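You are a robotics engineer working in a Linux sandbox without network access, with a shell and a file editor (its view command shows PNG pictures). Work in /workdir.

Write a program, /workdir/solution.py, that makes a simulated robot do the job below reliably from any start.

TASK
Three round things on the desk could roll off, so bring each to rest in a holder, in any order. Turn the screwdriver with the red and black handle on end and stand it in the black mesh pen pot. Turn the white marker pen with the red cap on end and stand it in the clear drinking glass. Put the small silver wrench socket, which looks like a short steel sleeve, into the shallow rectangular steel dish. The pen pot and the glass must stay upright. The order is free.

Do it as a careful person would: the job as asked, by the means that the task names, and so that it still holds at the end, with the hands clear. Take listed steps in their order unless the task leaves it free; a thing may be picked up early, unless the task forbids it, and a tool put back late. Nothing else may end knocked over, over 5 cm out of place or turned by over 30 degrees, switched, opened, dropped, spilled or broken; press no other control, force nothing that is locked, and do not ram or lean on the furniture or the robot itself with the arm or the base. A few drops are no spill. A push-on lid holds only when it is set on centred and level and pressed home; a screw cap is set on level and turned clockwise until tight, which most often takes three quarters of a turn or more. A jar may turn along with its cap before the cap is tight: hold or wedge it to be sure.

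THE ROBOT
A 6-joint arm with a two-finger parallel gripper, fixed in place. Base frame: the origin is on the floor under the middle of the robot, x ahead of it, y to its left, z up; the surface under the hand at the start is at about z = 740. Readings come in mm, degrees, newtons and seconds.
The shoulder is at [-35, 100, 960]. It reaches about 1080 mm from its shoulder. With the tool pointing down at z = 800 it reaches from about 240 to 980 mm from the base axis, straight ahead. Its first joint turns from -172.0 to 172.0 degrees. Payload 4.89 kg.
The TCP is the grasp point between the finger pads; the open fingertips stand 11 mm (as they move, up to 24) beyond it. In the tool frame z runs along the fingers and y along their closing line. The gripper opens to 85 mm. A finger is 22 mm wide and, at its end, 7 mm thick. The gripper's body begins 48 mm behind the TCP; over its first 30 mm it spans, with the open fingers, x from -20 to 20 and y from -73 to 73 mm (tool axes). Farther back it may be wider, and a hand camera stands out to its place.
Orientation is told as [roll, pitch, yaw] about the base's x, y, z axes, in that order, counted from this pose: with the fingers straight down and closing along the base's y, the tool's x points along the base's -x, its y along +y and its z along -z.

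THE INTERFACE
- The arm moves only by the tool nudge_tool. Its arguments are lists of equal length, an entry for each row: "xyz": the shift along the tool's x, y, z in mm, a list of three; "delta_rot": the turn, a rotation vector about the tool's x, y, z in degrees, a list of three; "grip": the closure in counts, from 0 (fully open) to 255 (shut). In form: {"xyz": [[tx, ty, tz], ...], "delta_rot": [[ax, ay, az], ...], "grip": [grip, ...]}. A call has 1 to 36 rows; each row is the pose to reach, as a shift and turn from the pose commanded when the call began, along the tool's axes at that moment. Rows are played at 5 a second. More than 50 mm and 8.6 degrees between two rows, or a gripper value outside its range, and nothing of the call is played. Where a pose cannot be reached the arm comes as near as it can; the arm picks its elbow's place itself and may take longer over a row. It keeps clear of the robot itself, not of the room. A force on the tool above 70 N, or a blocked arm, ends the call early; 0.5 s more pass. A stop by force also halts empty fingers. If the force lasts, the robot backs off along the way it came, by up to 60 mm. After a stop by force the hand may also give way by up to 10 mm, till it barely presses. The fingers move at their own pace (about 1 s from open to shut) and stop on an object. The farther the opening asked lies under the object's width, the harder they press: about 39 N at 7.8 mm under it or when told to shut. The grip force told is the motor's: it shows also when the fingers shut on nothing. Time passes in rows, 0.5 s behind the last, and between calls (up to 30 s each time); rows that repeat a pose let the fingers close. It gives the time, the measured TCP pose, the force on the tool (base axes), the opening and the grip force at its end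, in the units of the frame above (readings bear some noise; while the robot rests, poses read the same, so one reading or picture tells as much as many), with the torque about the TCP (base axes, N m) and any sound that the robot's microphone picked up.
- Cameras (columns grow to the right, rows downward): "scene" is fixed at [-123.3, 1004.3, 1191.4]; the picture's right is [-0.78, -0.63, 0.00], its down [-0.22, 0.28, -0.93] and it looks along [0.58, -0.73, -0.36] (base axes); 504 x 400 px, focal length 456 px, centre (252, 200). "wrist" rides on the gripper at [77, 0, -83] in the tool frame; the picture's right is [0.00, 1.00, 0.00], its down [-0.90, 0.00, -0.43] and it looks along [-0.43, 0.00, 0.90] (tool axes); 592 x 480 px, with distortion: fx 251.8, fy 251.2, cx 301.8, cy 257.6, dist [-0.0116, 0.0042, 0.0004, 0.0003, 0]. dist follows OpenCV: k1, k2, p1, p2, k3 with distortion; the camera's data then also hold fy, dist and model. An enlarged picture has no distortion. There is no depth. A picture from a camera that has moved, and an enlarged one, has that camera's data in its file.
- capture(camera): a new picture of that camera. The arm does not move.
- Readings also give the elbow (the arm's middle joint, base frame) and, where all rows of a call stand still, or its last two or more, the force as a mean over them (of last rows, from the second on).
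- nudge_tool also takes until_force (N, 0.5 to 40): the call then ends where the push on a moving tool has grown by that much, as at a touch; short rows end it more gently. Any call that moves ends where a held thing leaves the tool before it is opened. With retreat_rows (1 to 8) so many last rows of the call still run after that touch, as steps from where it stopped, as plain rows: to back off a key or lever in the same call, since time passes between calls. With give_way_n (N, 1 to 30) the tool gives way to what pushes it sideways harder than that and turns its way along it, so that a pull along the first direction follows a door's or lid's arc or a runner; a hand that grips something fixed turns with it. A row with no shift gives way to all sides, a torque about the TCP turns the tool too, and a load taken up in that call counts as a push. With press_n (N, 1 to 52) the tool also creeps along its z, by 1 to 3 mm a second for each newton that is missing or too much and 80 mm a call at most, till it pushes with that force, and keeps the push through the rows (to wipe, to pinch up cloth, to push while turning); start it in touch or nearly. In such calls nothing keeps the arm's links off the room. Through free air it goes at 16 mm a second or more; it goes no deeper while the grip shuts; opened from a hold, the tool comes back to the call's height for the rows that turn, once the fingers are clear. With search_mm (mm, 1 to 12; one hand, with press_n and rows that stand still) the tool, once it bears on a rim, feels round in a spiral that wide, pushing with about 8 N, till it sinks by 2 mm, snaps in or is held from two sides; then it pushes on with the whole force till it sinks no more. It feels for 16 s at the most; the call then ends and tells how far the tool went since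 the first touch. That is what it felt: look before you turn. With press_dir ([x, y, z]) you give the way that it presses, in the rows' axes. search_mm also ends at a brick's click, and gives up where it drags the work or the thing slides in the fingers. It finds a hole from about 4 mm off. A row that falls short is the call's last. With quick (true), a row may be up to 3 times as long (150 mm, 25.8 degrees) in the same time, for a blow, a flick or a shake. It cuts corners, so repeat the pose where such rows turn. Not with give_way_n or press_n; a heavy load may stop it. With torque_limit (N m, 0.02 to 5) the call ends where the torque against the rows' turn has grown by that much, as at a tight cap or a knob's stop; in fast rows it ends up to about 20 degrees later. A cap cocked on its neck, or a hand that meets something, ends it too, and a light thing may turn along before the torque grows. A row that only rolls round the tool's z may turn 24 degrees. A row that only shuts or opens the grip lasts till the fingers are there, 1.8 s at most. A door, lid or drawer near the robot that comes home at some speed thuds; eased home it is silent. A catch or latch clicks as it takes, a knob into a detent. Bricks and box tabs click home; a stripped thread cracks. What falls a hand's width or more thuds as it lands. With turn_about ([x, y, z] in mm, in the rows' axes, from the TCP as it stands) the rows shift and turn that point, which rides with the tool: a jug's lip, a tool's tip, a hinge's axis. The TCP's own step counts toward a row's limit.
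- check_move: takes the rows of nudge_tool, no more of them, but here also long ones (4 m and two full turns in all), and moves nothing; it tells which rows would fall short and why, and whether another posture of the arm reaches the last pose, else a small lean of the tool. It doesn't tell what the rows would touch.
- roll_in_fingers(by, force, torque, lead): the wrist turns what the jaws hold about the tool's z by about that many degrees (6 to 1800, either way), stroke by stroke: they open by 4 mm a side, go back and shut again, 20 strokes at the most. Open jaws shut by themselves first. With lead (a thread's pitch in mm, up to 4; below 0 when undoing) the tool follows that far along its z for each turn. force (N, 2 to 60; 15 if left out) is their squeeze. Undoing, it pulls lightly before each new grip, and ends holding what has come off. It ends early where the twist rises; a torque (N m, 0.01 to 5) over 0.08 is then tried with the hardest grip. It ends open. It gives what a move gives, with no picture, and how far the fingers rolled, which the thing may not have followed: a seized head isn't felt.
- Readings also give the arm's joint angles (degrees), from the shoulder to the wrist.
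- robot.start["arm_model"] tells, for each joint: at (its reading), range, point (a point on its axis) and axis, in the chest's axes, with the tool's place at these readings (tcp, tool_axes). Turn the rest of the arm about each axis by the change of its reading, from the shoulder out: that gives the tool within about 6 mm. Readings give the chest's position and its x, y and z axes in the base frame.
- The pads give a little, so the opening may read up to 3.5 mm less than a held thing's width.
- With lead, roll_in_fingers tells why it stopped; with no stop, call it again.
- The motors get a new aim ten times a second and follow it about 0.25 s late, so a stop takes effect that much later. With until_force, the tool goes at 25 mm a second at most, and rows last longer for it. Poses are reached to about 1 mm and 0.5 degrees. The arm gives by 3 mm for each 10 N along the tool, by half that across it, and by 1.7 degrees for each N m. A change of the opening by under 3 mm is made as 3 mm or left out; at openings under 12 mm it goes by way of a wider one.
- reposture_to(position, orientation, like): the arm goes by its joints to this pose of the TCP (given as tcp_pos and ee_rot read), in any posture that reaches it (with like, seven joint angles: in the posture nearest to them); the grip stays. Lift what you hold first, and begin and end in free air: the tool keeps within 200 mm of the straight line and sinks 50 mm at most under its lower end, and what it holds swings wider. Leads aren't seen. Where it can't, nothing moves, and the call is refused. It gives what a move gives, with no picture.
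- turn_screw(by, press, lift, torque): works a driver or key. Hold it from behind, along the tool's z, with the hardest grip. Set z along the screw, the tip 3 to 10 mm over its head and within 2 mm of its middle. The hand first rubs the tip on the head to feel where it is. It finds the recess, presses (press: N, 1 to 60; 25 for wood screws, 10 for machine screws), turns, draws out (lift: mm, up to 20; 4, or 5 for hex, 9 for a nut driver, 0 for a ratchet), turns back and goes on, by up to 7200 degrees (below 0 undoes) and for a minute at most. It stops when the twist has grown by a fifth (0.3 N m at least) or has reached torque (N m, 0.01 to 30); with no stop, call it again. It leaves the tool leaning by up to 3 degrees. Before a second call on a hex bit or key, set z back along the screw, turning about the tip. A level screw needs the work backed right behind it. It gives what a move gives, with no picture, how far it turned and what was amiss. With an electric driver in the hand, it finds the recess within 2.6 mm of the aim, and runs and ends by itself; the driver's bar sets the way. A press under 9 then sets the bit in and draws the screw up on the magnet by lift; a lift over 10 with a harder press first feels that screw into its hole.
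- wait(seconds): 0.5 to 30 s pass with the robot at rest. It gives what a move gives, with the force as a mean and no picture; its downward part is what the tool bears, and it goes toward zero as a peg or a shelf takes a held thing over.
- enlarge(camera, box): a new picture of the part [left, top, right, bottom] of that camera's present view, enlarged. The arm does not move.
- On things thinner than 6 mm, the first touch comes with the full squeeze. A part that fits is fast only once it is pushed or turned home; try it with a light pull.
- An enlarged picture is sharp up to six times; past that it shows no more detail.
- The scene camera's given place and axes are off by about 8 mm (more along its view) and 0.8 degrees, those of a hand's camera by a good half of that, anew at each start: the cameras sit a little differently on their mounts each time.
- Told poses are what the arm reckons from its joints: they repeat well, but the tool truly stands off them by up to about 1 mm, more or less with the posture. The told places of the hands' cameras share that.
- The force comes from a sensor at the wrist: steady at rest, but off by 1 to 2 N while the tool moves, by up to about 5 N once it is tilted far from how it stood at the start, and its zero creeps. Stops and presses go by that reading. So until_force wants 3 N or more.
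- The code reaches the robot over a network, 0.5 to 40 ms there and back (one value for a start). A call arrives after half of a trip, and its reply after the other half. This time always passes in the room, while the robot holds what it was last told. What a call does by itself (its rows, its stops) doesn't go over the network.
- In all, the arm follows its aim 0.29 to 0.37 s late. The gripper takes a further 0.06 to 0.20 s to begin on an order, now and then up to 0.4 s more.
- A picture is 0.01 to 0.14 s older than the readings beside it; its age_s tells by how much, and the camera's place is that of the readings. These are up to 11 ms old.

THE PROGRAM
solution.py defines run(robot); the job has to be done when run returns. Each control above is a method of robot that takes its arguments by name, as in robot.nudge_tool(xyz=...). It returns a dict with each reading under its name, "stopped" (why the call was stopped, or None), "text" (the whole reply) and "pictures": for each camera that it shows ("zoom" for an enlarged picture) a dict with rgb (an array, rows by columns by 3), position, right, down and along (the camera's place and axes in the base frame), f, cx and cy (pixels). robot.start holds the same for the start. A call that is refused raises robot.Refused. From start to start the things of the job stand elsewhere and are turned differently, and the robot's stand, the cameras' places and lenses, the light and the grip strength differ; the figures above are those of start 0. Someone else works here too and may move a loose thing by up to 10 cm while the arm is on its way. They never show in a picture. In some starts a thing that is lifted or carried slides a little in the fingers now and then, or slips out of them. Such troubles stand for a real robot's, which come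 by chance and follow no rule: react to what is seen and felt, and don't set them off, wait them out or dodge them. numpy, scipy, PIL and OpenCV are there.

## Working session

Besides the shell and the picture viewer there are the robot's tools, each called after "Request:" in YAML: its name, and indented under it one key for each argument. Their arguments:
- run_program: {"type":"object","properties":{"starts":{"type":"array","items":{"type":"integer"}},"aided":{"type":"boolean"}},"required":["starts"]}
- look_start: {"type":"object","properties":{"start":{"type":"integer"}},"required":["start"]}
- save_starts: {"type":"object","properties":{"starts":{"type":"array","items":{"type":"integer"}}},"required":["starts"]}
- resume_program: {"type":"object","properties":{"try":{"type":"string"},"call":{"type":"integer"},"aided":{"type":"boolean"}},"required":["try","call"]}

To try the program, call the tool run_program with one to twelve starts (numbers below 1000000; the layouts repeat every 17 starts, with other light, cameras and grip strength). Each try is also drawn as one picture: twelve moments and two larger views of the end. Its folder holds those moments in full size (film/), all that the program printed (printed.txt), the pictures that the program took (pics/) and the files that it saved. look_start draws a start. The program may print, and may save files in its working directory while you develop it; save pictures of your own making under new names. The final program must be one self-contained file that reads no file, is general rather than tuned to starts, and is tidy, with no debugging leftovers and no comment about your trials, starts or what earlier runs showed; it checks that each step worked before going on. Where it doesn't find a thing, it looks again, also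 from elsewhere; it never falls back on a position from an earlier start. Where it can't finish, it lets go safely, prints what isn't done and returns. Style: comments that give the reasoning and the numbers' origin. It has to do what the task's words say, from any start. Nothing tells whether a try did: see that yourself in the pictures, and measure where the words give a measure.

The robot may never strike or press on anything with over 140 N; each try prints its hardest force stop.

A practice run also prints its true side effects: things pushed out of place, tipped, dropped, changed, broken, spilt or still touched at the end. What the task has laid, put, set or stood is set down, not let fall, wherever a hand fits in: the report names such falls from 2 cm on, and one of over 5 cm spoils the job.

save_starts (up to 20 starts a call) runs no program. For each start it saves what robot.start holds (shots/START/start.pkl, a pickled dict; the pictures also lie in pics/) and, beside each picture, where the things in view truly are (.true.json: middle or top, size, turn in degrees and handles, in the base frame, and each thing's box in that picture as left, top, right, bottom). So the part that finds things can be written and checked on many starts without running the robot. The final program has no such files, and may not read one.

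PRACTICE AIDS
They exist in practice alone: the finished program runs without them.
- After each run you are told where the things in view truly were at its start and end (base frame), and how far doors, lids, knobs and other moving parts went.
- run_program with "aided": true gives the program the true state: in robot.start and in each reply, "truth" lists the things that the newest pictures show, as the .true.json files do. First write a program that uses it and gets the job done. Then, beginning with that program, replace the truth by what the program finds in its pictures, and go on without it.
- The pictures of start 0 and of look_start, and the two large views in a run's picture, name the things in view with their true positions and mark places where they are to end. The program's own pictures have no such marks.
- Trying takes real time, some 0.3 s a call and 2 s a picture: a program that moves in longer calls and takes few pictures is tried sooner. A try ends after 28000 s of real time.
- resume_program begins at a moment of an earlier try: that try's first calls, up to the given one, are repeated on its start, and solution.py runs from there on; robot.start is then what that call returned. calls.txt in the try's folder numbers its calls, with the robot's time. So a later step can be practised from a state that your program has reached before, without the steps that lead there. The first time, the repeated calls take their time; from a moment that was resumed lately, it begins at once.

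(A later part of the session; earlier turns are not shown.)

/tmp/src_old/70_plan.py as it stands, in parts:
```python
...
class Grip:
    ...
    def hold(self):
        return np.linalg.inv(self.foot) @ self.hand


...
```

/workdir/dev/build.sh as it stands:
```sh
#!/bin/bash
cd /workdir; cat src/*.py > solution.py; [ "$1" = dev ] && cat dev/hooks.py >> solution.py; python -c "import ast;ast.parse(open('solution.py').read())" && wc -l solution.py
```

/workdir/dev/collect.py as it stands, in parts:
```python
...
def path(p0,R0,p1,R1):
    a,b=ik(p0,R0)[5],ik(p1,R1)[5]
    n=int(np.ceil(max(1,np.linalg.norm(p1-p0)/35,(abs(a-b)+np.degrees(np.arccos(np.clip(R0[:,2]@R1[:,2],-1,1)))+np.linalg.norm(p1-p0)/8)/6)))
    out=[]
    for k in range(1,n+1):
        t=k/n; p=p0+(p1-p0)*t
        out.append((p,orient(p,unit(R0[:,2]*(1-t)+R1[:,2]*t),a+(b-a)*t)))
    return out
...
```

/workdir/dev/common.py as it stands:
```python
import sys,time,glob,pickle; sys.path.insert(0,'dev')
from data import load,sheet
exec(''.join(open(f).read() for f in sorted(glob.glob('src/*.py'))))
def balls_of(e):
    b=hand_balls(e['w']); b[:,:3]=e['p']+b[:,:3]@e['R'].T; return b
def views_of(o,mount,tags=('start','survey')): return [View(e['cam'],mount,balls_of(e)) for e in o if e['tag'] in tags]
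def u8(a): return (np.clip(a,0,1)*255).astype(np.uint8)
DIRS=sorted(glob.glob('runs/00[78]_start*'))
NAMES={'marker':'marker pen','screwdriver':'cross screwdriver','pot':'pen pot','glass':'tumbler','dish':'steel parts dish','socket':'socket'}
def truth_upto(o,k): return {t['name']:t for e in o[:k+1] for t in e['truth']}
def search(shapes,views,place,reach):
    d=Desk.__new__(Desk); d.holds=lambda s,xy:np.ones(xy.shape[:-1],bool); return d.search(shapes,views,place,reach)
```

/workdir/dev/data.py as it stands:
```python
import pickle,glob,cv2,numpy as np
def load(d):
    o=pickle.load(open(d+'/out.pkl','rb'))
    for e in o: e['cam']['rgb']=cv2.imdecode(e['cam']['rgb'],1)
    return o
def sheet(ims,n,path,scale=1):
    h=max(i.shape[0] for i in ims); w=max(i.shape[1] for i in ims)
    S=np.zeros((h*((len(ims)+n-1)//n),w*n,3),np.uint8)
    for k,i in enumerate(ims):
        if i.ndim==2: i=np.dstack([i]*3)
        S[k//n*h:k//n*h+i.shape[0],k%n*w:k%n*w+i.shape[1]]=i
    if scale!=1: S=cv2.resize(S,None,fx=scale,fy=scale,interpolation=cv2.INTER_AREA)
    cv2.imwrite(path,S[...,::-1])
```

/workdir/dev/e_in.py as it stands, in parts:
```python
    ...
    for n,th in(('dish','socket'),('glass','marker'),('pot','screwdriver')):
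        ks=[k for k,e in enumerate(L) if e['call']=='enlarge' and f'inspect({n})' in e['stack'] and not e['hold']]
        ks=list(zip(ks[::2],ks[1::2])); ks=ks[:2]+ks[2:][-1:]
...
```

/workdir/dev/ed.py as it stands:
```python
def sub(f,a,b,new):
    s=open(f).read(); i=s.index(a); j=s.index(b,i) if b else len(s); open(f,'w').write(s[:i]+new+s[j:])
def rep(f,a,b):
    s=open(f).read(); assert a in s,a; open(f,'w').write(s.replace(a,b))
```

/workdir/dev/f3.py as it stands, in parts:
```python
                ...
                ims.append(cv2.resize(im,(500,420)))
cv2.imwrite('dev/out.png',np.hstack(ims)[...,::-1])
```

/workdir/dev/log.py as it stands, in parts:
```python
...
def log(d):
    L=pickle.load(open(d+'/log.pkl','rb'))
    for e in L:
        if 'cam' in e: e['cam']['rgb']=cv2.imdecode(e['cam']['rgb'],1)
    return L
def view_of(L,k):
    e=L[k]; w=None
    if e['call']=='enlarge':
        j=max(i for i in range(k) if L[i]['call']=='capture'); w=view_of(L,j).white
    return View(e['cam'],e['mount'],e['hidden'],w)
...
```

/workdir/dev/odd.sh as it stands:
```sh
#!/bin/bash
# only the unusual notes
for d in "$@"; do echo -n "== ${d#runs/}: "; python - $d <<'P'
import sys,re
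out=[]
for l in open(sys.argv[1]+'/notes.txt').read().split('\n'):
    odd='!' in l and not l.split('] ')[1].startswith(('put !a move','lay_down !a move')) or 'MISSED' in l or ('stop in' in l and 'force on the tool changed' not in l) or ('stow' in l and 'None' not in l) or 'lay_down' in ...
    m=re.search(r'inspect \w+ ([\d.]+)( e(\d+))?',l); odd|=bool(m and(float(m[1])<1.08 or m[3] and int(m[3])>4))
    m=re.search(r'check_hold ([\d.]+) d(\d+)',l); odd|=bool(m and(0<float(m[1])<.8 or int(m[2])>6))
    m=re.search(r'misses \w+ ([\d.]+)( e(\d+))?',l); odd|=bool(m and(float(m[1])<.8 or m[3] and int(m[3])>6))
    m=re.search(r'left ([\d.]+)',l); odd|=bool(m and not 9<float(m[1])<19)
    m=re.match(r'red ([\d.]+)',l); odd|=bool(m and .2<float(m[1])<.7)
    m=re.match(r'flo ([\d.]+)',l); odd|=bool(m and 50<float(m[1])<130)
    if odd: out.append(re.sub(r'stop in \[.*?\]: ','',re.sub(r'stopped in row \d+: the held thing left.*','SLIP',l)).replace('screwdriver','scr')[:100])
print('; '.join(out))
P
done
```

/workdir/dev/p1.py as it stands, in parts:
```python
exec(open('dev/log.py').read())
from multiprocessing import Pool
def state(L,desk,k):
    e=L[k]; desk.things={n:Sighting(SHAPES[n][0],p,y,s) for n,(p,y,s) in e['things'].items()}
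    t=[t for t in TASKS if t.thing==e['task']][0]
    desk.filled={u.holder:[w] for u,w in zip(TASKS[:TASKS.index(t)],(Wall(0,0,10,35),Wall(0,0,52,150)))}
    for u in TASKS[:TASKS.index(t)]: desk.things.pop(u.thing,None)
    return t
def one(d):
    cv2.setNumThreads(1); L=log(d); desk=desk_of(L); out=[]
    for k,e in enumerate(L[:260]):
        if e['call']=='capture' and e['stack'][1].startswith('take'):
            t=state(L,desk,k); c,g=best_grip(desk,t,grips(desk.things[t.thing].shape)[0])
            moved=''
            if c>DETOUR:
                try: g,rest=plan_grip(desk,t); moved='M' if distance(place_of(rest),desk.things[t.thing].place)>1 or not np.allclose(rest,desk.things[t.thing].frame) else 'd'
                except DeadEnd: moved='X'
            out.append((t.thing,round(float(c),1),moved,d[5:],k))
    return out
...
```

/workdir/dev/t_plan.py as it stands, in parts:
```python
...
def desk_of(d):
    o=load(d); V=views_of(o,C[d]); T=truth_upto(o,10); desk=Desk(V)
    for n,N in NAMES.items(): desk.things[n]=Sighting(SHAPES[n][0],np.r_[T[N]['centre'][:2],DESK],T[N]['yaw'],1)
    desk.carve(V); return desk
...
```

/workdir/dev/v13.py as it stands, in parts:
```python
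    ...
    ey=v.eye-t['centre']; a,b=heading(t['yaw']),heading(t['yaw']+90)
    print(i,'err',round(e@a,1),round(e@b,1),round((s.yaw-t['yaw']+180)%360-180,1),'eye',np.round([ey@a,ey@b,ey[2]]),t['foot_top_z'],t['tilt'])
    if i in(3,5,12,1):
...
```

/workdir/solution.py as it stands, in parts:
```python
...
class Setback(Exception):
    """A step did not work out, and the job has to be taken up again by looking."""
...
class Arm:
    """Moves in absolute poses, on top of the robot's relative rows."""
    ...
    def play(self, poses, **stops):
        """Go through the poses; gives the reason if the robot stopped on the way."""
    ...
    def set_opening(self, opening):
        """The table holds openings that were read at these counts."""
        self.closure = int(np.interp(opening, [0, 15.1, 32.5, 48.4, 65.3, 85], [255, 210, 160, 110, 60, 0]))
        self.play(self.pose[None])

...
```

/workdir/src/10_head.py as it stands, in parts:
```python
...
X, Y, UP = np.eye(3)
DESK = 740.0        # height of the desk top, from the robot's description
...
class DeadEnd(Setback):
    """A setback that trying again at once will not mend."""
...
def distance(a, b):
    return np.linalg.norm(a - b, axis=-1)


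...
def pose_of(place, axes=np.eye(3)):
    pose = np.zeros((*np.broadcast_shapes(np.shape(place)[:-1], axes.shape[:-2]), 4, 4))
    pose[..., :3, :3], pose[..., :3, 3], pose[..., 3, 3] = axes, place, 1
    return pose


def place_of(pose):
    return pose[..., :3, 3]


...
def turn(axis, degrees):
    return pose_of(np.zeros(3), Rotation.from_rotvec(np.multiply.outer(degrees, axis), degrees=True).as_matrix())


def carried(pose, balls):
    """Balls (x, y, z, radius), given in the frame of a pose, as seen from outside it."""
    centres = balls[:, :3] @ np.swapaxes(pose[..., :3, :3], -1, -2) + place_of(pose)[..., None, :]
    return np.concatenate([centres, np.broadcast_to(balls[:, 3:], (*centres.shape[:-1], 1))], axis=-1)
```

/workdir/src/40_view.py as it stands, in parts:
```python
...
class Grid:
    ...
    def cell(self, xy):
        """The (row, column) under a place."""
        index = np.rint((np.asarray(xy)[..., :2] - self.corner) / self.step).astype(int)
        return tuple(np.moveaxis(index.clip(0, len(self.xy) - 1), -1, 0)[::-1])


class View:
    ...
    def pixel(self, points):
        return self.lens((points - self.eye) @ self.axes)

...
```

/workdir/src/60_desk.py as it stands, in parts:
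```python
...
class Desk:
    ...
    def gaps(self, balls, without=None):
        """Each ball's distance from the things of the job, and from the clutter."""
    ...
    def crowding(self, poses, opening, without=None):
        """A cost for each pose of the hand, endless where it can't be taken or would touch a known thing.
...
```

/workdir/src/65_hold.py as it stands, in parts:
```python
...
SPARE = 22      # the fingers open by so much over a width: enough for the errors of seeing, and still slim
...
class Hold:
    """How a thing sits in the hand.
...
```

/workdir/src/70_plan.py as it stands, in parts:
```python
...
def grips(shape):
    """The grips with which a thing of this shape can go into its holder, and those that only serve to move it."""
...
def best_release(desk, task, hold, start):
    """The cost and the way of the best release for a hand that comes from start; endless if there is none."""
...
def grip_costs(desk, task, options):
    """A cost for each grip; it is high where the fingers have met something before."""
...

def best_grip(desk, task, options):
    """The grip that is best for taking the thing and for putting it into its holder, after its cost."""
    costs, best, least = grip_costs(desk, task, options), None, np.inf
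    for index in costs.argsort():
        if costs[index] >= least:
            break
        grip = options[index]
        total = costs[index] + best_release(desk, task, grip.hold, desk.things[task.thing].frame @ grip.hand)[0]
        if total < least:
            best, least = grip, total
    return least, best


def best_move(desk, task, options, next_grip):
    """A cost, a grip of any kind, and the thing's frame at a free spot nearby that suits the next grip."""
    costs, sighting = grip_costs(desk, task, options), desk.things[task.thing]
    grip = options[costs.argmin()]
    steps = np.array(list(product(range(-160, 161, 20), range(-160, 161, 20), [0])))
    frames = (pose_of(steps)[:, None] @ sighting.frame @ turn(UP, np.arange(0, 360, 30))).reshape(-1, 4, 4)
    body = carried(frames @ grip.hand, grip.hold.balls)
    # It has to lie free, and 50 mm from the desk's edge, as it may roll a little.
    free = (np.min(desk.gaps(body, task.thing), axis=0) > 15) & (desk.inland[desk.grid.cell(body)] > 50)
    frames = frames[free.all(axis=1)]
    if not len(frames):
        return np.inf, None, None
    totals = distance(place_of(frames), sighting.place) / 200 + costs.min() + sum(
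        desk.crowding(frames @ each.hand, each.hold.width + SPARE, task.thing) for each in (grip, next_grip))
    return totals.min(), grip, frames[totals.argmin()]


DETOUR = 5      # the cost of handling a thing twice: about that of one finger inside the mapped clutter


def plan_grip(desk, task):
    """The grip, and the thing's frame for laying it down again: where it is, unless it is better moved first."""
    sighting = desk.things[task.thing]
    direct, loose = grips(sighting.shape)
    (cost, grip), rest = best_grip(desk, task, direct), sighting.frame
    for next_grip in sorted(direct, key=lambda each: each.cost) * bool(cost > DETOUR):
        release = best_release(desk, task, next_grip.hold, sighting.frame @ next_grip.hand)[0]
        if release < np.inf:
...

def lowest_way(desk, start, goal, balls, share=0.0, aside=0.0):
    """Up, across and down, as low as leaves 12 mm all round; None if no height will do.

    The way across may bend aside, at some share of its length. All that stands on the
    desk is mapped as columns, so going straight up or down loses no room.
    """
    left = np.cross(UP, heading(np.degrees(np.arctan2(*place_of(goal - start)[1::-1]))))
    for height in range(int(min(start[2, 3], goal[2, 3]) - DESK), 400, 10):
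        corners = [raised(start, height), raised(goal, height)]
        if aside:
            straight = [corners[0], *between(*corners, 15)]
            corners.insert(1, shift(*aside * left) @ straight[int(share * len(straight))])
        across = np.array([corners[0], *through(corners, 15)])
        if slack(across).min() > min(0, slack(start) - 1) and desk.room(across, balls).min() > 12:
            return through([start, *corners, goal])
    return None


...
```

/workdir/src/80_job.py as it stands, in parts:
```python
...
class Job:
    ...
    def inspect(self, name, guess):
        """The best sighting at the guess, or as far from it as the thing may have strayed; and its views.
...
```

```bash
cd /workdir && python - <<'E'
import sys,re; sys.path.insert(0,'dev')
from ed import *
f='src/70_plan.py'
sub(f,'def best_grip','def lowest_way','''def best_grip(desk, task, options):
    """The least cost of taking the thing and putting it into its holder, the grip, and the thing's frame."""
    frame, costs = desk.things[task.thing].frame, grip_costs(desk, task, options)
    best, least = None, np.inf
    for index in costs.argsort():
        if costs[index] >= least:
            break
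        grip = options[index]
        total = costs[index] + best_release(desk, task, grip.hold, frame @ grip.hand)[0]
        if total < least:
            best, least = grip, total
    return least, best, frame


DETOUR = 4      # the cost of handling a thing twice; a finger inside the mapped clutter costs about 6


def best_move(desk, task, direct, loose):
    """The same if the thing is first taken in any way and laid down nearby; the frame is where it is to lie."""
    start, options = desk.things[task.thing].frame, direct + loose
    costs = grip_costs(desk, task, options)
    grip = options[costs.argmin()]
    for next_grip in sorted(direct, key=lambda each: each.cost):
        release = best_release(desk, task, next_grip.hold, start @ next_grip.hand)[0]
        if release < np.inf:
            break
    steps = np.array(list(product(range(-160, 161, 20), range(-160, 161, 20), [0])))
    frames = (pose_of(steps)[:, None] @ start @ turn(UP, np.arange(0, 360, 30))).reshape(-1, 4, 4)
    body = carried(frames @ grip.hand, grip.hold.balls)
    # It has to lie free, and 50 mm from the desk's edge, as it may roll a little.
    free = (np.min(desk.gaps(body, task.thing), axis=0) > 15) & (desk.inland[desk.grid.cell(body)] > 50)
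    frames = frames[free.all(axis=1)]
    if not len(frames):
        return np.inf, None, None
    totals = distance(place_of(frames), place_of(start)) / 200 + sum(
        desk.crowding(frames @ each.hand, each.hold.width + SPARE, task.thing) for each in (grip, next_grip))
    return DETOUR + costs.min() + totals.min() + release, grip, frames[totals.argmin()]


def plan_grip(desk, task):
    """The grip, and the thing's frame for laying it down again: where it is, unless it is better moved first."""
    direct, loose = grips(desk.things[task.thing].shape)
    plans = [best_grip(desk, task, direct)]
    if plans[0][0] > DETOUR:
        plans.append(best_move(desk, task, direct, loose))
    cost, grip, frame = min(plans, key=lambda plan: plan[0])
    if cost == np.inf:
        raise DeadEnd(f"the hand has no room or reach at the {task.thing} or the {task.holder}")
    return grip, frame


''')
rep('dev/p1.py','c,g=best_grip','c,g,_=best_grip')
E
cat > dev/p2.py <<'E'
exec(open('dev/p1.py').read().split("if __name__")[0])
L=log('runs/020_start120'); desk=desk_of(L)
for k in (90,167):
    k=[i for i in range(k,300) if L[i]['call']=='capture' and L[i]['stack'][1].startswith('take')][0]
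    t=state(L,desk,k); d,l=grips(desk.things[t.thing].shape)
    print(t.thing,len(d),len(l),[round(float(c),1) for g in l if (c:=best_release(desk,t,g.hold,desk.things[t.thing].frame@g.hand)[0])<np.inf])
    t0=time.time(); r=best_move(desk,t,d,l); print(r[0],time.time()-t0,place_of(r[2]),desk.things[t.thing].place)
E
python dev/p2.py; cat dev/topple.py
```

```text
marker 54 108 []
6.257696672999558 0.13740825653076172 [397.57590358 625.96287929 740.        ] [417.57590358 625.96287929 740.        ]
screwdriver 27 110 []
6.574857227584438 0.09885287284851074 [767.56030401 372.99355392 740.        ] [787.56030401 432.99355392 740.        ]


# dev: lay the socket on its side the first time
_put = Job.put
def _topple(self, task):
    if task.thing == 'socket' and not hasattr(self, 'toppled'):
        self.toppled = True; P = self.rest
        foot = P @ self.hold.foot; c = place_of(foot) + 14 * UP
        cands = [pose_of(c) @ turn(P[:3, 1], a) @ pose_of(-c) @ P for a in (-55, 55)]
        g = min(cands, key=lambda q: self.desk.crowding(shift(z=25) @ q, 40))
        self.arm.go(shift(z=40) @ P); self.arm.go(shift(z=40) @ g); self.arm.feel(shift(z=4) @ g); self.let_go(task); self.arm.settle()
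        raise Setback('toppled')
    return _put(self, task)
Job.put = _topple
del TASKS[1:]
```

```bash
cd /workdir && cat > dev/drop.py <<'E'


# dev: let go of the load somewhere on its way, twice for each thing
_follow = Arm.follow; _left = {}; _rng = np.random.default_rng()
def _drop(self, poses):
    import sys
    if sys._getframe(1).f_code.co_name == 'travel' and sys._getframe(2).f_code.co_name == 'put' and len(poses) > 8 and _left.setdefault(CUR[0], 2):
        _left[CUR[0]] -= 1
        k = int(_rng.integers(3, len(poses) - 1)); k0 = max(0, k - 12)
        if k0 and self.play(poses[:k0]): raise Setback('real slip')
        rows = np.linalg.inv(self.pose) @ poses[k0:k + 2]
        wide = int(np.interp(self.opening + 12, [0, 15.1, 32.5, 48.4, 65.3, 85], [255, 210, 160, 110, 60, 0]))
        self.reading = self.robot.nudge_tool(xyz=place_of(rows).tolist(), grip=[255] * (len(rows) - 3) + [wide] * 3,
            delta_rot=Rotation.from_matrix(rows[:, :3, :3]).as_rotvec(degrees=True).tolist())
        self.set_opening(0)
        raise Setback(f'DROP {k}/{len(poses)} at {np.round(place_of(self.pose))}')
    return _follow(self, poses)
Arm.follow = _drop
E
dev/build.sh dev; cat dev/drop.py >> solution.py
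```

```text
1474 solution.py
```

Request:
run_program:
  starts: [0,1,2,3,4,5,6,7]
  aided: true

```text
start 0: the program ran to its end; ended at 511 s after 312 calls; force stops 0; side effects: none; picture: runs/022_start0/film.png
truly, at the start (base frame, mm): cross screwdriver middle [842.0, 315.0, 755.0], turned -23.0 degrees; pen pot middle [553.0, 386.0, 789.0], turned -15.0 degrees; marker pen middle [298.0, 610.0, 749.0], turned 143.0 degrees; tumbler middle [470.0, 472.0, 786.0], turned -144.0 degrees; socket middle [794.0, 193.0, 754.0], turned -18.0 degrees; steel parts dish middle [964.0, 168.0, 750.0], turned -150.0 degrees; kitchen scale tare button middle [597.0, 646.0, 759.0], slid to -0.0 (shut 0.0, open 2.0)
truly, at the end (base frame, mm): cross screwdriver middle [555.0, 381.0, 845.0], turned -50.0 degrees; pen pot middle [553.0, 386.0, 789.0], turned -15.0 degrees; marker pen middle [460.0, 474.0, 812.0], turned 163.0 degrees; tumbler middle [470.0, 472.0, 786.0], turned -144.0 degrees; socket middle [964.0, 166.0, 757.0], turned -49.0 degrees; steel parts dish middle [964.0, 168.0, 750.0], turned -150.0 degrees; kitchen scale tare button middle [597.0, 646.0, 759.0], slid to -0.0 (shut 0.0, open 2.0); transmitter power switch middle [769.0, 564.0, 790.0], slid to 0.0 (shut 0.0, open 10.0); throttle stick middle [757.0, 612.0, 806.0], turned to -26.0 degrees (shut -26.0, open 26.0); radio transmitter middle [802.0, 589.0, 768.0], turned -45.0 degrees; elevator stick middle [834.0, 555.0, 810.0], turned to 0.0 degrees (shut 0.0, open 26.0); rudder gimbal middle [767.0, 622.0, 777.0], turned to 0.0 degrees (shut 0.0, open 26.0); aileron gimbal middle [834.0, 555.0, 777.0], turned to 0.0 degrees (shut 0.0, open 26.0)
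truly, parts that move: kitchen scale tare button slides from 0 (shut) to 2 (open) mm: -0 at the start, -0 to -0 on the way, -0 at the end; elevator stick turns from 0 (shut) to 26 (open) degrees: 0 at the start, 0 to 0 on the way, 0 at the end; throttle stick turns from -26 (shut) to 26 (open) degrees: -26 at the start, -26 to -26 on the way, -26 at the end; aileron gimbal turns from 0 (shut) to 26 (open) degrees: 0 at the start, 0 to 0 on the way, 0 at the end; rudder gimbal turns from 0 (shut) to 26 (open) degrees: 0 at the start, 0 to 0 on the way, 0 at the end; checker step key slides from 0 (shut) to 2 (open) mm: -0 at the start, -0 to -0 on the way, -0 at the end; transmitter power switch slides from 0 (shut) to 10 (open) mm: 0 at the start, 0 to 0 on the way, 0 at the end; motor hold switch turns from -18 (shut) to 18 (open) degrees: 18 at the start, 18 to 18 on the way, 18 at the end

start 1: the program ran to its end; ended at 584 s after 365 calls; force stops 0; side effects: none; picture: runs/022_start1/film.png
truly, at the start (base frame, mm): cross screwdriver middle [902.0, 250.0, 755.0], turned -49.0 degrees; pen pot middle [569.0, 333.0, 789.0], turned 21.0 degrees; marker pen middle [419.0, 628.0, 749.0], turned 64.0 degrees; tumbler middle [482.0, 491.0, 786.0], turned 48.0 degrees; socket middle [651.0, 488.0, 754.0], turned -116.0 degrees; steel parts dish middle [857.0, 143.0, 750.0], turned -12.0 degrees
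truly, at the end (base frame, mm): cross screwdriver middle [573.0, 330.0, 845.0], turned -33.0 degrees; pen pot middle [569.0, 333.0, 789.0], turned 21.0 degrees; marker pen middle [463.0, 499.0, 816.0], turned -29.0 degrees; tumbler middle [482.0, 491.0, 786.0], turned 48.0 degrees; socket middle [905.0, 144.0, 751.0], turned -17.0 degrees; steel parts dish middle [857.0, 143.0, 750.0], turned -12.0 degrees; transmitter power switch middle [769.0, 564.0, 790.0], slid to 0.0 (shut 0.0, open 10.0); kitchen scale tare button middle [597.0, 646.0, 759.0], slid to -0.0 (shut 0.0, open 2.0); throttle stick middle [757.0, 612.0, 806.0], turned to -26.0 degrees (shut -26.0, open 26.0); elevator stick middle [834.0, 555.0, 810.0], turned to 0.0 degrees (shut 0.0, open 26.0); radio transmitter middle [802.0, 589.0, 768.0], turned -45.0 degrees; rudder gimbal middle [767.0, 622.0, 777.0], turned to 0.0 degrees (shut 0.0, open 26.0); aileron gimbal middle [834.0, 555.0, 777.0], turned to 0.0 degrees (shut 0.0, open 26.0)
truly, parts that move: transmitter power switch slides from 0 (shut) to 10 (open) mm: 0 at the start, 0 to 0 on the way, 0 at the end; elevator stick turns from 0 (shut) to 26 (open) degrees: 0 at the start, 0 to 0 on the way, 0 at the end; throttle stick turns from -26 (shut) to 26 (open) degrees: -26 at the start, -26 to -26 on the way, -26 at the end; aileron gimbal turns from 0 (shut) to 26 (open) degrees: 0 at the start, 0 to 0 on the way, 0 at the end; rudder gimbal turns from 0 (shut) to 26 (open) degrees: 0 at the start, 0 to 0 on the way, 0 at the end; checker step key slides from 0 (shut) to 2 (open) mm: -0 at the start, -0 to -0 on the way, -0 at the end; kitchen scale tare button slides from 0 (shut) to 2 (open) mm: -0 at the start, -0 to -0 on the way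, -0 at the end; motor hold switch turns from -18 (shut) to 18 (open) degrees: 18 at the start, 18 to 18 on the way, 18 at the end

start 2: the program ran to its end; ended at 1131 s after 761 calls; force stops 0; side effects: none; picture: runs/022_start2/film.png
truly, at the start (base frame, mm): cross screwdriver middle [785.0, 247.0, 755.0], turned -69.0 degrees; pen pot middle [499.0, 472.0, 789.0], turned 99.0 degrees; marker pen middle [132.0, 764.0, 749.0], turned -136.0 degrees; tumbler middle [303.0, 566.0, 786.0], turned -38.0 degrees; socket middle [561.0, 406.0, 754.0], turned -10.0 degrees; steel parts dish middle [629.0, 339.0, 750.0], turned -119.0 degrees; kitchen scale tare button middle [526.0, 646.0, 759.0], slid to -0.0 (shut 0.0, open 2.0); throttle stick middle [687.0, 612.0, 806.0], turned to -26.0 degrees (shut -26.0, open 26.0); transmitter power switch middle [698.0, 564.0, 790.0], slid to 0.0 (shut 0.0, open 10.0)
truly, at the end (base frame, mm): cross screwdriver middle [661.0, 472.0, 755.0], turned -45.0 degrees; pen pot middle [499.0, 472.0, 789.0], turned 99.0 degrees; marker pen middle [293.0, 571.0, 812.0], turned 165.0 degrees; tumbler middle [303.0, 566.0, 786.0], turned -38.0 degrees; socket middle [627.0, 337.0, 757.0], turned -11.0 degrees; steel parts dish middle [629.0, 339.0, 750.0], turned -119.0 degrees; transmitter power switch middle [698.0, 564.0, 790.0], slid to 0.0 (shut 0.0, open 10.0); throttle stick middle [687.0, 612.0, 806.0], turned to -26.0 degrees (shut -26.0, open 26.0); radio transmitter middle [731.0, 589.0, 768.0], turned -45.0 degrees; rudder gimbal middle [697.0, 622.0, 777.0], turned to 0.0 degrees (shut 0.0, open 26.0); kitchen scale tare button middle [526.0, 646.0, 759.0], slid to -0.0 (shut 0.0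, open 2.0); elevator stick middle [763.0, 555.0, 810.0], turned to 0.0 degrees (shut 0.0, open 26.0); aileron gimbal middle [763.0, 555.0, 777.0], turned to 0.0 degrees (shut 0.0, open 26.0); kitchen scale middle [548.0, 746.0, 749.0], turned -45.0 degrees; steel box latch middle [717.0, 760.0, 817.0], turned to -0.0 degrees (shut 0.0, open 110.0); cell checker middle [841.0, 403.0, 749.0], turned -45.0 degrees
truly, parts that move: kitchen scale tare button slides from 0 (shut) to 2 (open) mm: -0 at the start, -0 to -0 on the way, -0 at the end; throttle stick turns from -26 (shut) to 26 (open) degrees: -26 at the start, -26 to -26 on the way, -26 at the end; transmitter power switch slides from 0 (shut) to 10 (open) mm: 0 at the start, 0 to 0 on the way, 0 at the end; checker step key slides from 0 (shut) to 2 (open) mm: -0 at the start, -0 to -0 on the way, -0 at the end; elevator stick turns from 0 (shut) to 26 (open) degrees: 0 at the start, 0 to 0 on the way, 0 at the end; aileron gimbal turns from 0 (shut) to 26 (open) degrees: 0 at the start, 0 to 0 on the way, 0 at the end; rudder gimbal turns from 0 (shut) to 26 (open) degrees: 0 at the start, 0 to 0 on the way, 0 at the end; steel box latch turns from 0 (shut) to 110 (open) degrees: -0 at the start, -0 to -0 on the way, -0 at the end
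Not done: the screwdriver is not in the pot (the fingers met something over the screwdriver).

start 3: the program ran to its end; ended at 1063 s after 693 calls; force stops 0; side effects: none; picture: runs/022_start3/film.png
truly, at the start (base frame, mm): cross screwdriver middle [557.0, 283.0, 755.0], turned -136.0 degrees; pen pot middle [514.0, 419.0, 789.0], turned -56.0 degrees; marker pen middle [252.0, 645.0, 749.0], turned 104.0 degrees; tumbler middle [394.0, 578.0, 786.0], turned -10.0 degrees; socket middle [387.0, 328.0, 754.0], turned 40.0 degrees; steel parts dish middle [761.0, 95.0, 750.0], turned 145.0 degrees
truly, at the end (base frame, mm): cross screwdriver middle [513.0, 415.0, 845.0], turned -48.0 degrees; pen pot middle [514.0, 419.0, 789.0], turned -56.0 degrees; marker pen middle [373.0, 581.0, 817.0], turned -15.0 degrees; tumbler middle [394.0, 578.0, 786.0], turned -10.0 degrees; socket middle [761.0, 93.0, 752.0], turned -51.0 degrees; steel parts dish middle [761.0, 95.0, 750.0], turned 145.0 degrees; kitchen scale tare button middle [526.0, 576.0, 759.0], slid to -0.0 (shut 0.0, open 2.0); throttle stick middle [693.0, 543.0, 806.0], turned to -26.0 degrees (shut -26.0, open 26.0); transmitter power switch middle [705.0, 495.0, 790.0], slid to 0.0 (shut 0.0, open 10.0); rudder gimbal middle [702.0, 553.0, 777.0], turned to -0.0 degrees (shut 0.0, open 26.0); radio transmitter middle [737.0, 521.0, 768.0], turned -44.0 degrees; elevator stick middle [770.0, 488.0, 810.0], turned to 0.0 degrees (shut 0.0, open 26.0); kitchen scale middle [548.0, 675.0, 749.0], turned -45.0 degrees; aileron gimbal middle [770.0, 488.0, 777.0], turned to -0.0 degrees (shut 0.0, open 26.0); steel box latch middle [717.0, 689.0, 817.0], turned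 to -0.0 degrees (shut 0.0, open 110.0); motor hold switch middle [816.0, 508.0, 804.0], turned to 18.0 degrees (shut -18.0, open 18.0)
truly, parts that move: checker step key slides from 0 (shut) to 2 (open) mm: -0 at the start, -0 to -0 on the way, -0 at the end; elevator stick turns from 0 (shut) to 26 (open) degrees: 0 at the start, 0 to 0 on the way, 0 at the end; transmitter power switch slides from 0 (shut) to 10 (open) mm: 0 at the start, 0 to 0 on the way, 0 at the end; aileron gimbal turns from 0 (shut) to 26 (open) degrees: 0 at the start, 0 to 0 on the way, -0 at the end; throttle stick turns from -26 (shut) to 26 (open) degrees: -26 at the start, -26 to -26 on the way, -26 at the end; rudder gimbal turns from 0 (shut) to 26 (open) degrees: 0 at the start, 0 to 0 on the way, -0 at the end; kitchen scale tare button slides from 0 (shut) to 2 (open) mm: -0 at the start, -0 to -0 on the way, -0 at the end; motor hold switch turns from -18 (shut) to 18 (open) degrees: 18 at the start, 18 to 18 on the way, 18 at the end

start 4: the program ran to its end; ended at 907 s after 508 calls; force stops 0; side effects: none; picture: runs/022_start4/film.png
truly, at the start (base frame, mm): cross screwdriver middle [877.0, 143.0, 755.0], turned 154.0 degrees; pen pot middle [409.0, 387.0, 789.0], turned -142.0 degrees; marker pen middle [309.0, 581.0, 749.0], turned 152.0 degrees; tumbler middle [511.0, 293.0, 786.0], turned 106.0 degrees; socket middle [635.0, 320.0, 754.0], turned -132.0 degrees; steel parts dish middle [749.0, 46.0, 750.0], turned 67.0 degrees
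truly, at the end (base frame, mm): cross screwdriver middle [726.0, 373.0, 798.0], turned 37.0 degrees; pen pot middle [409.0, 387.0, 789.0], turned -142.0 degrees; marker pen middle [497.0, 308.0, 817.0], turned 132.0 degrees; tumbler middle [511.0, 293.0, 786.0], turned 106.0 degrees; socket middle [749.0, 45.0, 752.0], turned -120.0 degrees; steel parts dish middle [749.0, 46.0, 750.0], turned 67.0 degrees; transmitter power switch middle [733.0, 457.0, 790.0], slid to 0.0 (shut 0.0, open 10.0); elevator stick middle [798.0, 449.0, 810.0], turned to -0.0 degrees (shut 0.0, open 26.0); radio transmitter middle [766.0, 483.0, 768.0], turned -45.0 degrees; aileron gimbal middle [798.0, 449.0, 777.0], turned to -0.2 degrees (shut 0.0, open 26.0); throttle stick middle [722.0, 505.0, 806.0], turned to -26.0 degrees (shut -26.0, open 26.0); checker step key middle [884.0, 264.0, 759.0], slid to -0.0 (shut 0.0, open 2.0); cell checker middle [877.0, 297.0, 749.0], turned -45.0 degrees; motor hold switch middle [844.0, 468.0, 804.0], turned to 18.0 degrees (shut -18.0, open 18.0); rudder gimbal middle [732.0, 515.0, 777.0], turned to 0.0 degrees (shut 0.0, open 26.0); checker lead middle [954.0, 318.0, 743.0]
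truly, parts that move: checker step key slides from 0 (shut) to 2 (open) mm: -0 at the start, -0 to -0 on the way, -0 at the end; elevator stick turns from 0 (shut) to 26 (open) degrees: 0 at the start, 0 to 0 on the way, -0 at the end; throttle stick turns from -26 (shut) to 26 (open) degrees: -26 at the start, -26 to -26 on the way, -26 at the end; aileron gimbal turns from 0 (shut) to 26 (open) degrees: 0 at the start, -0.2 to 0 on the way, -0.2 at the end; rudder gimbal turns from 0 (shut) to 26 (open) degrees: 0 at the start, 0 to 0 on the way, 0 at the end; motor hold switch turns from -18 (shut) to 18 (open) degrees: 18 at the start, 18 to 18 on the way, 18 at the end; transmitter power switch slides from 0 (shut) to 10 (open) mm: 0 at the start, 0 to 0 on the way, 0 at the end; steel box latch turns from 0 (shut) to 110 (open) degrees: -0 at the start, -0 to -0 on the way, -0 at the end
Not done: the screwdriver is not in the pot (the screwdriver was not found).

start 5: the program ran to its end; ended at 755 s after 403 calls; force stops 0; side effects: none; picture: runs/022_start5/film.png
truly, at the start (base frame, mm): cross screwdriver middle [619.0, 236.0, 755.0], turned -137.0 degrees; pen pot middle [582.0, 364.0, 789.0], turned 96.0 degrees; marker pen middle [277.0, 612.0, 749.0], turned 105.0 degrees; tumbler middle [385.0, 529.0, 786.0], turned -169.0 degrees; socket middle [513.0, 457.0, 754.0], turned -26.0 degrees; steel parts dish middle [695.0, 73.0, 750.0], turned 49.0 degrees; transmitter power switch middle [698.0, 493.0, 790.0], slid to 0.0 (shut 0.0, open 10.0); elevator stick middle [763.0, 484.0, 810.0], turned to 0.0 degrees (shut 0.0, open 26.0); checker step key middle [849.0, 300.0, 759.0], slid to -0.0 (shut 0.0, open 2.0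); cell checker middle [841.0, 332.0, 749.0], turned -45.0 degrees; throttle stick middle [687.0, 541.0, 806.0], turned to -26.0 degrees (shut -26.0, open 26.0); aileron gimbal middle [763.0, 484.0, 777.0], turned to 0.0 degrees (shut 0.0, open 26.0); radio transmitter middle [731.0, 519.0, 768.0], turned -45.0 degrees
truly, at the end (base frame, mm): cross screwdriver middle [555.0, 406.0, 840.0], turned -92.0 degrees; pen pot middle [582.0, 361.0, 789.0], turned 97.0 degrees; marker pen middle [397.0, 529.0, 811.0], turned 14.0 degrees; tumbler middle [385.0, 529.0, 786.0], turned -169.0 degrees; socket middle [695.0, 73.0, 757.0], turned -52.0 degrees; steel parts dish middle [695.0, 73.0, 750.0], turned 50.0 degrees; checker plug middle [979.0, 335.0, 745.0], turned -140.0 degrees; checker lead middle [919.0, 353.0, 743.0]; checker step key middle [849.0, 300.0, 759.0], slid to -0.0 (shut 0.0, open 2.0); cell checker middle [841.0, 332.0, 749.0], turned -45.0 degrees; tester mode key middle [986.0, 460.0, 762.0], slid to -0.0 (shut 0.0, open 2.0); tester knob middle [963.0, 486.0, 770.0], turned to 0.0 degrees (shut -120.0, open 120.0); three-cell battery pack middle [1082.0, 290.0, 754.0], turned -41.0 degrees; four-cell battery pack middle [1047.0, 226.0, 754.0], turned -54.0 degrees; servo tester middle [979.0, 484.0, 751.0], turned -45.0 degrees; servo plug middle [969.0, 514.0, 771.0], turned -45.0 degrees
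truly, parts that move: transmitter power switch slides from 0 (shut) to 10 (open) mm: 0 at the start, 0 to 0 on the way, 0 at the end; elevator stick turns from 0 (shut) to 26 (open) degrees: 0 at the start, 0 to 0 on the way, 0 at the end; checker step key slides from 0 (shut) to 2 (open) mm: -0 at the start, -0 to -0 on the way, -0 at the end; throttle stick turns from -26 (shut) to 26 (open) degrees: -26 at the start, -26 to -26 on the way, -26 at the end; aileron gimbal turns from 0 (shut) to 26 (open) degrees: 0 at the start, 0 to 0 on the way, 0 at the end; motor hold switch turns from -18 (shut) to 18 (open) degrees: 18 at the start, 18 to 18 on the way, 18 at the end; rudder gimbal turns from 0 (shut) to 26 (open) degrees: 0 at the start, 0 to 0 on the way, 0 at the end; kitchen scale tare button slides from 0 (shut) to 2 (open) mm: -0 at the start, -0 to -0 on the way, -0 at the end
Not done: the screwdriver is not in the pot (the screwdriver was not found).

start 6: the program ran to its end; ended at 616 s after 372 calls; force stops 0; side effects: none; picture: runs/022_start6/film.png
truly, at the start (base frame, mm): cross screwdriver middle [753.0, 258.0, 755.0], turned -75.0 degrees; pen pot middle [482.0, 291.0, 789.0], turned -46.0 degrees; marker pen middle [203.0, 667.0, 749.0], turned -32.0 degrees; tumbler middle [426.0, 540.0, 786.0], turned 20.0 degrees; socket middle [693.0, 35.0, 754.0], turned -55.0 degrees; steel parts dish middle [635.0, 141.0, 750.0], turned 109.0 degrees; kitchen scale tare button middle [526.0, 576.0, 759.0], slid to -0.0 (shut 0.0, open 2.0); kitchen scale middle [548.0, 675.0, 749.0], turned -45.0 degrees; throttle stick middle [687.0, 541.0, 806.0], turned to -26.0 degrees (shut -26.0, open 26.0)
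truly, at the end (base frame, mm): cross screwdriver middle [501.0, 275.0, 843.0], turned -38.0 degrees; pen pot middle [482.0, 291.0, 789.0], turned -46.0 degrees; marker pen middle [406.0, 549.0, 817.0], turned -26.0 degrees; tumbler middle [426.0, 540.0, 786.0], turned 20.0 degrees; socket middle [659.0, 65.0, 748.0], turned 152.0 degrees; steel parts dish middle [635.0, 138.0, 750.0], turned 110.0 degrees; kitchen scale tare button middle [526.0, 576.0, 759.0], slid to -0.0 (shut 0.0, open 2.0); transmitter power switch middle [698.0, 493.0, 790.0], slid to 0.0 (shut 0.0, open 10.0); throttle stick middle [687.0, 541.0, 806.0], turned to -26.0 degrees (shut -26.0, open 26.0); radio transmitter middle [731.0, 519.0, 768.0], turned -45.0 degrees; elevator stick middle [763.0, 484.0, 810.0], turned to 0.0 degrees (shut 0.0, open 26.0); rudder gimbal middle [697.0, 551.0, 777.0], turned to 0.0 degrees (shut 0.0, open 26.0); aileron gimbal middle [763.0, 484.0, 777.0], turned to 0.0 degrees (shut 0.0, open 26.0)
truly, parts that move: kitchen scale tare button slides from 0 (shut) to 2 (open) mm: -0 at the start, -0 to -0 on the way, -0 at the end; throttle stick turns from -26 (shut) to 26 (open) degrees: -26 at the start, -26 to -26 on the way, -26 at the end; checker step key slides from 0 (shut) to 2 (open) mm: -0 at the start, -0 to -0 on the way, -0 at the end; elevator stick turns from 0 (shut) to 26 (open) degrees: 0 at the start, 0 to 0 on the way, 0 at the end; aileron gimbal turns from 0 (shut) to 26 (open) degrees: 0 at the start, 0 to 0 on the way, 0 at the end; rudder gimbal turns from 0 (shut) to 26 (open) degrees: 0 at the start, 0 to 0 on the way, 0 at the end; servo horn turns from -70 (shut) to 70 (open) degrees: 22 at the start, 22 to 22 on the way,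 22 at the end; transmitter power switch slides from 0 (shut) to 10 (open) mm: 0 at the start, 0 to 0 on the way, 0 at the end
Not done: the socket is not in the dish (the hand has no room or reach at the socket or the dish).

start 7: the program ran to its end; ended at 748 s after 460 calls; force stops 0; side effects: none; picture: runs/022_start7/film.png
truly, at the start (base frame, mm): cross screwdriver middle [886.0, 178.0, 755.0], turned 46.0 degrees; pen pot middle [619.0, 427.0, 789.0], turned 57.0 degrees; marker pen middle [399.0, 549.0, 749.0], turned 127.0 degrees; tumbler middle [528.0, 579.0, 786.0], turned 0.0 degrees; socket middle [575.0, 503.0, 754.0], turned 146.0 degrees; steel parts dish middle [761.0, 347.0, 750.0], turned 93.0 degrees
truly, at the end (base frame, mm): cross screwdriver middle [622.0, 420.0, 845.0], turned -44.0 degrees; pen pot middle [619.0, 427.0, 789.0], turned 57.0 degrees; marker pen middle [547.0, 577.0, 817.0], turned 3.0 degrees; tumbler middle [528.0, 579.0, 786.0], turned 0.0 degrees; socket middle [774.0, 339.0, 757.0], turned 73.0 degrees; steel parts dish middle [773.0, 340.0, 750.0], turned 96.0 degrees; transmitter power switch middle [769.0, 564.0, 790.0], slid to 0.0 (shut 0.0, open 10.0); throttle stick middle [757.0, 612.0, 806.0], turned to -26.0 degrees (shut -26.0, open 26.0); kitchen scale tare button middle [597.0, 647.0, 759.0], slid to -0.0 (shut 0.0, open 2.0); elevator stick middle [834.0, 556.0, 810.0], turned to 0.0 degrees (shut 0.0, open 26.0); radio transmitter middle [801.0, 590.0, 768.0], turned -45.0 degrees; rudder gimbal middle [767.0, 622.0, 777.0], turned to 0.0 degrees (shut 0.0, open 26.0); aileron gimbal middle [834.0, 556.0, 777.0], turned to 0.0 degrees (shut 0.0, open 26.0);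 motor hold switch middle [880.0, 575.0, 804.0], turned to 18.0 degrees (shut -18.0, open 18.0); kitchen scale middle [618.0, 746.0, 749.0], turned -45.0 degrees; cell checker middle [912.0, 403.0, 749.0], turned -45.0 degrees
truly, parts that move: elevator stick turns from 0 (shut) to 26 (open) degrees: 0 at the start, 0 to 0 on the way, 0 at the end; throttle stick turns from -26 (shut) to 26 (open) degrees: -26 at the start, -26 to -26 on the way, -26 at the end; aileron gimbal turns from 0 (shut) to 26 (open) degrees: 0 at the start, 0 to 0 on the way, 0 at the end; rudder gimbal turns from 0 (shut) to 26 (open) degrees: 0 at the start, 0 to 0 on the way, 0 at the end; checker step key slides from 0 (shut) to 2 (open) mm: -0 at the start, -0 to -0 on the way, -0 at the end; kitchen scale tare button slides from 0 (shut) to 2 (open) mm: -0 at the start, -0 to -0 on the way, -0 at the end; transmitter power switch slides from 0 (shut) to 10 (open) mm: 0 at the start, 0 to 0 on the way, 0 at the end; motor hold switch turns from -18 (shut) to 18 (open) degrees: 18 at the start, 18 to 18 on the way, 18 at the end
```

```bash
cd /workdir && dev/odd.sh runs/022_* | cut -c1-1100
```

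```text
== 022_start0: [34] take !the socket was not where it had been; [100] put !DROP 6/16 at [415. 618. 878.]; [131] SLIP; [132] put !DROP 11/16 at [384. 637. 811.]; [164] check_hold !the marker slid in the fingers; [164] put !the marker slid in the fingers; [177] put left 19.0; [207] put !DROP 22/27 at [670. 380. 963.]; [241] put !DROP 15/19 at [665. 400. 971.]
== 022_start1: [35] misses socket 0.89 e39 MISSED; [35] take !the socket was not where it had been; [64] put !DROP 15/19 at [826. 179. 814.]; [98] SLIP; [130] put !DROP 11/24 at [474. 622. 888.]; [162] put !DROP 4/18 at [459. 562. 854.]; [195] check_hold !the marker slid in the fingers; [195] put !the marker slid in the fingers; [244] put !DROP 16/30 at [788. 351. 905.]; [276] stopped in row 11: the force on the tool changed by as much as was asked; the commanded po; [277] lay_down ; [277] put !the scr could not be held so that it goes into the pot; [299] SLIP; [300] put !DROP 12/18 at [763. 362. 842.]; [325] check_hold !the scr slid in the fingers; [325] put !the scr slid in the fingers
== 022_start2: [82] put !DROP 9/18 at [294. 712. 905.]; [115] put !DROP 8/17 at [324. 671. 905.]; [172] inspect pot 1.46 e5; [186] SLIP; [187] put !DROP 10/18 at [664. 288. 864.]; [219] put !DROP 18/24 at [526. 525. 966.]; [247] take !the fingers met something over the scr; [255] inspect pot 1.47 e5; [267] take !the fingers met something over the scr; [275] inspect pot 1.48 e5; [287] take !the fingers met something over the scr; [295] inspect pot 1.46 e5; [307] take !the fingers met something over the scr; [327] take !the fingers met something over the scr; [347] take !the fingers met something over the scr; [367] take !the fingers met something over the scr; [387] take !the fingers met something over the scr; [407] take !the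 fingers met something over the scr; [415] inspect pot 1.47 e5; [427] take !the fingers met something over the scr; [435] inspect pot 1.49 e5; [447] take !the fingers met something over the scr; [467] take !the fingers met something over the scr; [469] stow the fingers met something over the scr; [499] take !the fingers met something over the scr; [519] take !the
== 022_start3: [42] put !DROP 6/16 at [566. 223. 805.]; [64] inspect socket 1.07 e2; [75] put !DROP 10/14 at [727. 139. 812.]; [144] SLIP; [144] take !a move ended early (SLIP; [171] put !DROP 13/21 at [286. 628. 923.]; [203] put !DROP 10/16 at [289. 636. 928.]; [275] put !DROP 10/18 at [613. 418. 923.]; [297] inspect scr 1.15 e17; [301] misses scr 1.08 e19; [308] put !DROP 6/22 at [597. 383. 890.]; [324] inspect scr 1.14 e15; [327] misses scr 1.07 e21; [330] take !the fingers met something over the scr; [344] inspect scr 1.15 e12; [347] misses scr 0.41 e38 MISSED; [347] take !the scr was not where it had been; [359] inspect scr 1.15 e14; [364] take !the fingers met something over the scr; [378] inspect scr 1.15 e14; [383] take !the fingers met something over the scr; [397] inspect scr 1.15 e14; [402] take !the fingers met something over the scr; [416] inspect scr 1.15 e14; [419] misses scr 1.04 e22 MISSED; [419] take !the scr was not where it had been; [431] inspect scr 1.16 e13; [436] take !the fingers met something over the scr; [450] inspect scr 1.16 e13; [455] take !the fingers 
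== 022_start4: [42] put !DROP 6/11 at [725. 118. 808.]; [113] SLIP; [114] put !DROP 11/18 at [418. 530. 835.]; [144] SLIP; [144] take !a move ended early (SLIP; [170] put !DROP 3/18 at [436. 512. 834.]; [242] put !DROP 25/39 at [672. 455. 925.]; [264] inspect scr 0.87 e12; [291] inspect scr 0.67 e344; [297] inspect scr 0.87 e13; [315] inspect scr 0.24 e92; [341] inspect scr 0.74 e352; [353] inspect scr 0.97 e7; [365] inspect scr 0.97 e6; [365] take !the scr was not found; [365] stow the scr was not found; [389] inspect scr 0.72 e352; [401] inspect scr 0.94 e9; [413] inspect scr 0.99 e13; [439] inspect scr 0.97 e11; [445] inspect scr 0.71 e346; [457] inspect scr 0.94 e7; [484] inspect scr 0.70 e346; [490] inspect scr 0.92 e10; [508] inspect scr 0.20 e79; [508] take !the scr was not found; [508] stow the scr was not found
== 022_start5: [44] put !DROP 19/21 at [703.  67. 818.]; [115] put !DROP 4/22 at [271. 641. 836.]; [141] put !DROP 7/22 at [279. 626. 863.]; [215] put !DROP 15/17 at [504. 448. 993.]; [237] inspect scr 0.33 e48; [264] inspect scr 0.72 e482; [270] inspect scr 0.70 e482; [297] inspect scr 0.71 e482; [303] inspect scr 0.49 e479; [303] take !the scr was not found; [303] stow the scr was not found; [327] inspect scr 0.72 e482; [333] inspect scr 0.46 e479; [359] inspect scr 0.72 e482; [365] inspect scr 0.70 e477; [371] inspect scr 0.47 e438; [397] inspect scr 0.69 e482; [403] inspect scr 0.69 e477; [403] take !the scr was not found; [403] stow the scr was not found
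== 022_start6: [41] put !DROP 3/9 at [717. 110. 807.]; [63] take !the hand has no room or reach at the socket or the dish; [63] stow the hand has no room or reach at the socket or the dish; [85] put !DROP 9/18 at [302. 601. 901.]; [113] put !DROP 13/17 at [435. 468. 952.]; [186] put !DROP 16/19 at [568. 366. 984.]; [219] lay_down ; [219] put !the scr could not be held so that it goes into the pot; [233] inspect scr 1.28 e5; [243] put !DROP 13/19 at [594. 345. 953.]; [273] SLIP; [304] SLIP; [320] inspect scr 1.26 e5; [360] take !the hand has no room or reach at the socket or the dish; [360] stow the hand has no room or reach at the socket or the dish
== 022_start7: [43] put !DROP 5/14 at [687. 483. 836.]; [76] put !DROP 9/17 at [741. 428. 828.]; [140] take !the marker was not where it had been; [163] put !DROP 4/19 at [403. 511. 844.]; [189] put !DROP 7/19 at [420. 542. 876.]; [214] SLIP; [238] SLIP; [238] take !a move ended early (SLIP; [264] check_hold 0.92 d7; [303] put !DROP 7/13 at [730. 294. 918.]; [334] put !DROP 10/14 at [684. 334. 955.]; [359] misses scr 0.92 e10; [362] take !the fingers met something over the scr; [378] take !the scr was not where it had been; [400] lay_down ; [400] put !the scr could not be held so that it goes into the pot
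```

```bash
cd /workdir; cat > dev/f5.py <<'E'
exec(open('dev/log.py').read())
ims=[]
for d,n,k0 in (('2','screwdriver',230),('4','screwdriver',255),('5','screwdriver',225),('6','socket',50),('3','screwdriver',316),('7','screwdriver',345)):
    L=log('runs/022_start'+d)
    ks=[k for k in range(k0,k0+25) if L[k]['call']=='capture' and f'inspect({n})' in L[k]['stack']][:2]
    col=[]
    for k in ks:
        t=L[k]['truth'][n]; v=view_of(L,k); u=v.pixel(np.array(t['centre'],float)); r=50 if n=='socket' else 120
        im=cv2.getRectSubPix(L[k]['cam']['rgb'],(2*r,2*r),(float(u[0]),float(u[1]))); im=cv2.resize(im,(250,250)); cv2.putText(im,d,(4,18),0,.7,(255,0,255),2); col.append(im)
    print(d,t['centre'],t['yaw'],t['tilt'],t['foot_top_z']); ims.append(np.vstack(col))
cv2.imwrite('dev/out.png',np.hstack(ims)[...,::-1])
E
python dev/f5.py; cat > dev/f6.py <<'E'
exec(open('dev/common.py').read())
R={}
for d in sorted(glob.glob('runs/01[46789]_*'))+['runs/020_start120']:
    L=pickle.load(open(d+'/log.pkl','rb'))
    for e in L:
        s=e['reading'].get('stopped') or ''
        if 'held thing left' in s and e['hold'] is not None:
            r=e['reading']; P=pose_of(r['tcp_pos'],Rotation.from_euler("xyz",r["ee_rot"],degrees=True).as_matrix()*[-1,1,-1])
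            b=carried(P,Hold(*e['hold'],0).balls); R.setdefault(e['task'],[]).append((int((b[:,2]-b[:,3]).min()-DESK),e['stack'][2][:4]))
for k,v in R.items(): print(k,sorted(v))
E
python dev/f6.py; ls -d runs/01[46789]_* | wc -l
```

```text
2 [661.0, 472.0, 755.0] -45.0 22 [734.0, 776.0]
4 [726.0, 373.0, 798.0] 37.0 143 [732.0, 864.0]
5 [555.0, 406.0, 840.0] -92.0 76 [736.0, 943.0]
6 [659.0, 65.0, 748.0] 152.0 90 [735.0, 761.0]
3 [612.0, 384.0, 780.0] -123.0 31 [730.0, 830.0]
7 [773.0, 429.0, 769.0] 42.0 11 [735.0, 803.0]
marker [(15, 'go'), (16, 'trav'), (45, 'trav'), (47, 'trav'), (61, 'trav'), (67, 'trav'), (67, 'trav')]
screwdriver [(10, 'trav'), (60, 'trav'), (77, 'trav'), (78, 'trav'), (90, 'trav'), (90, 'trav'), (107, 'trav'), (108, 'trav'), (134, 'trav')]
socket [(22, 'trav'), (25, 'trav'), (31, 'trav'), (35, 'trav'), (41, 'go'), (44, 'trav'), (45, 'trav'), (45, 'trav'), (116, 'trav')]
48
```

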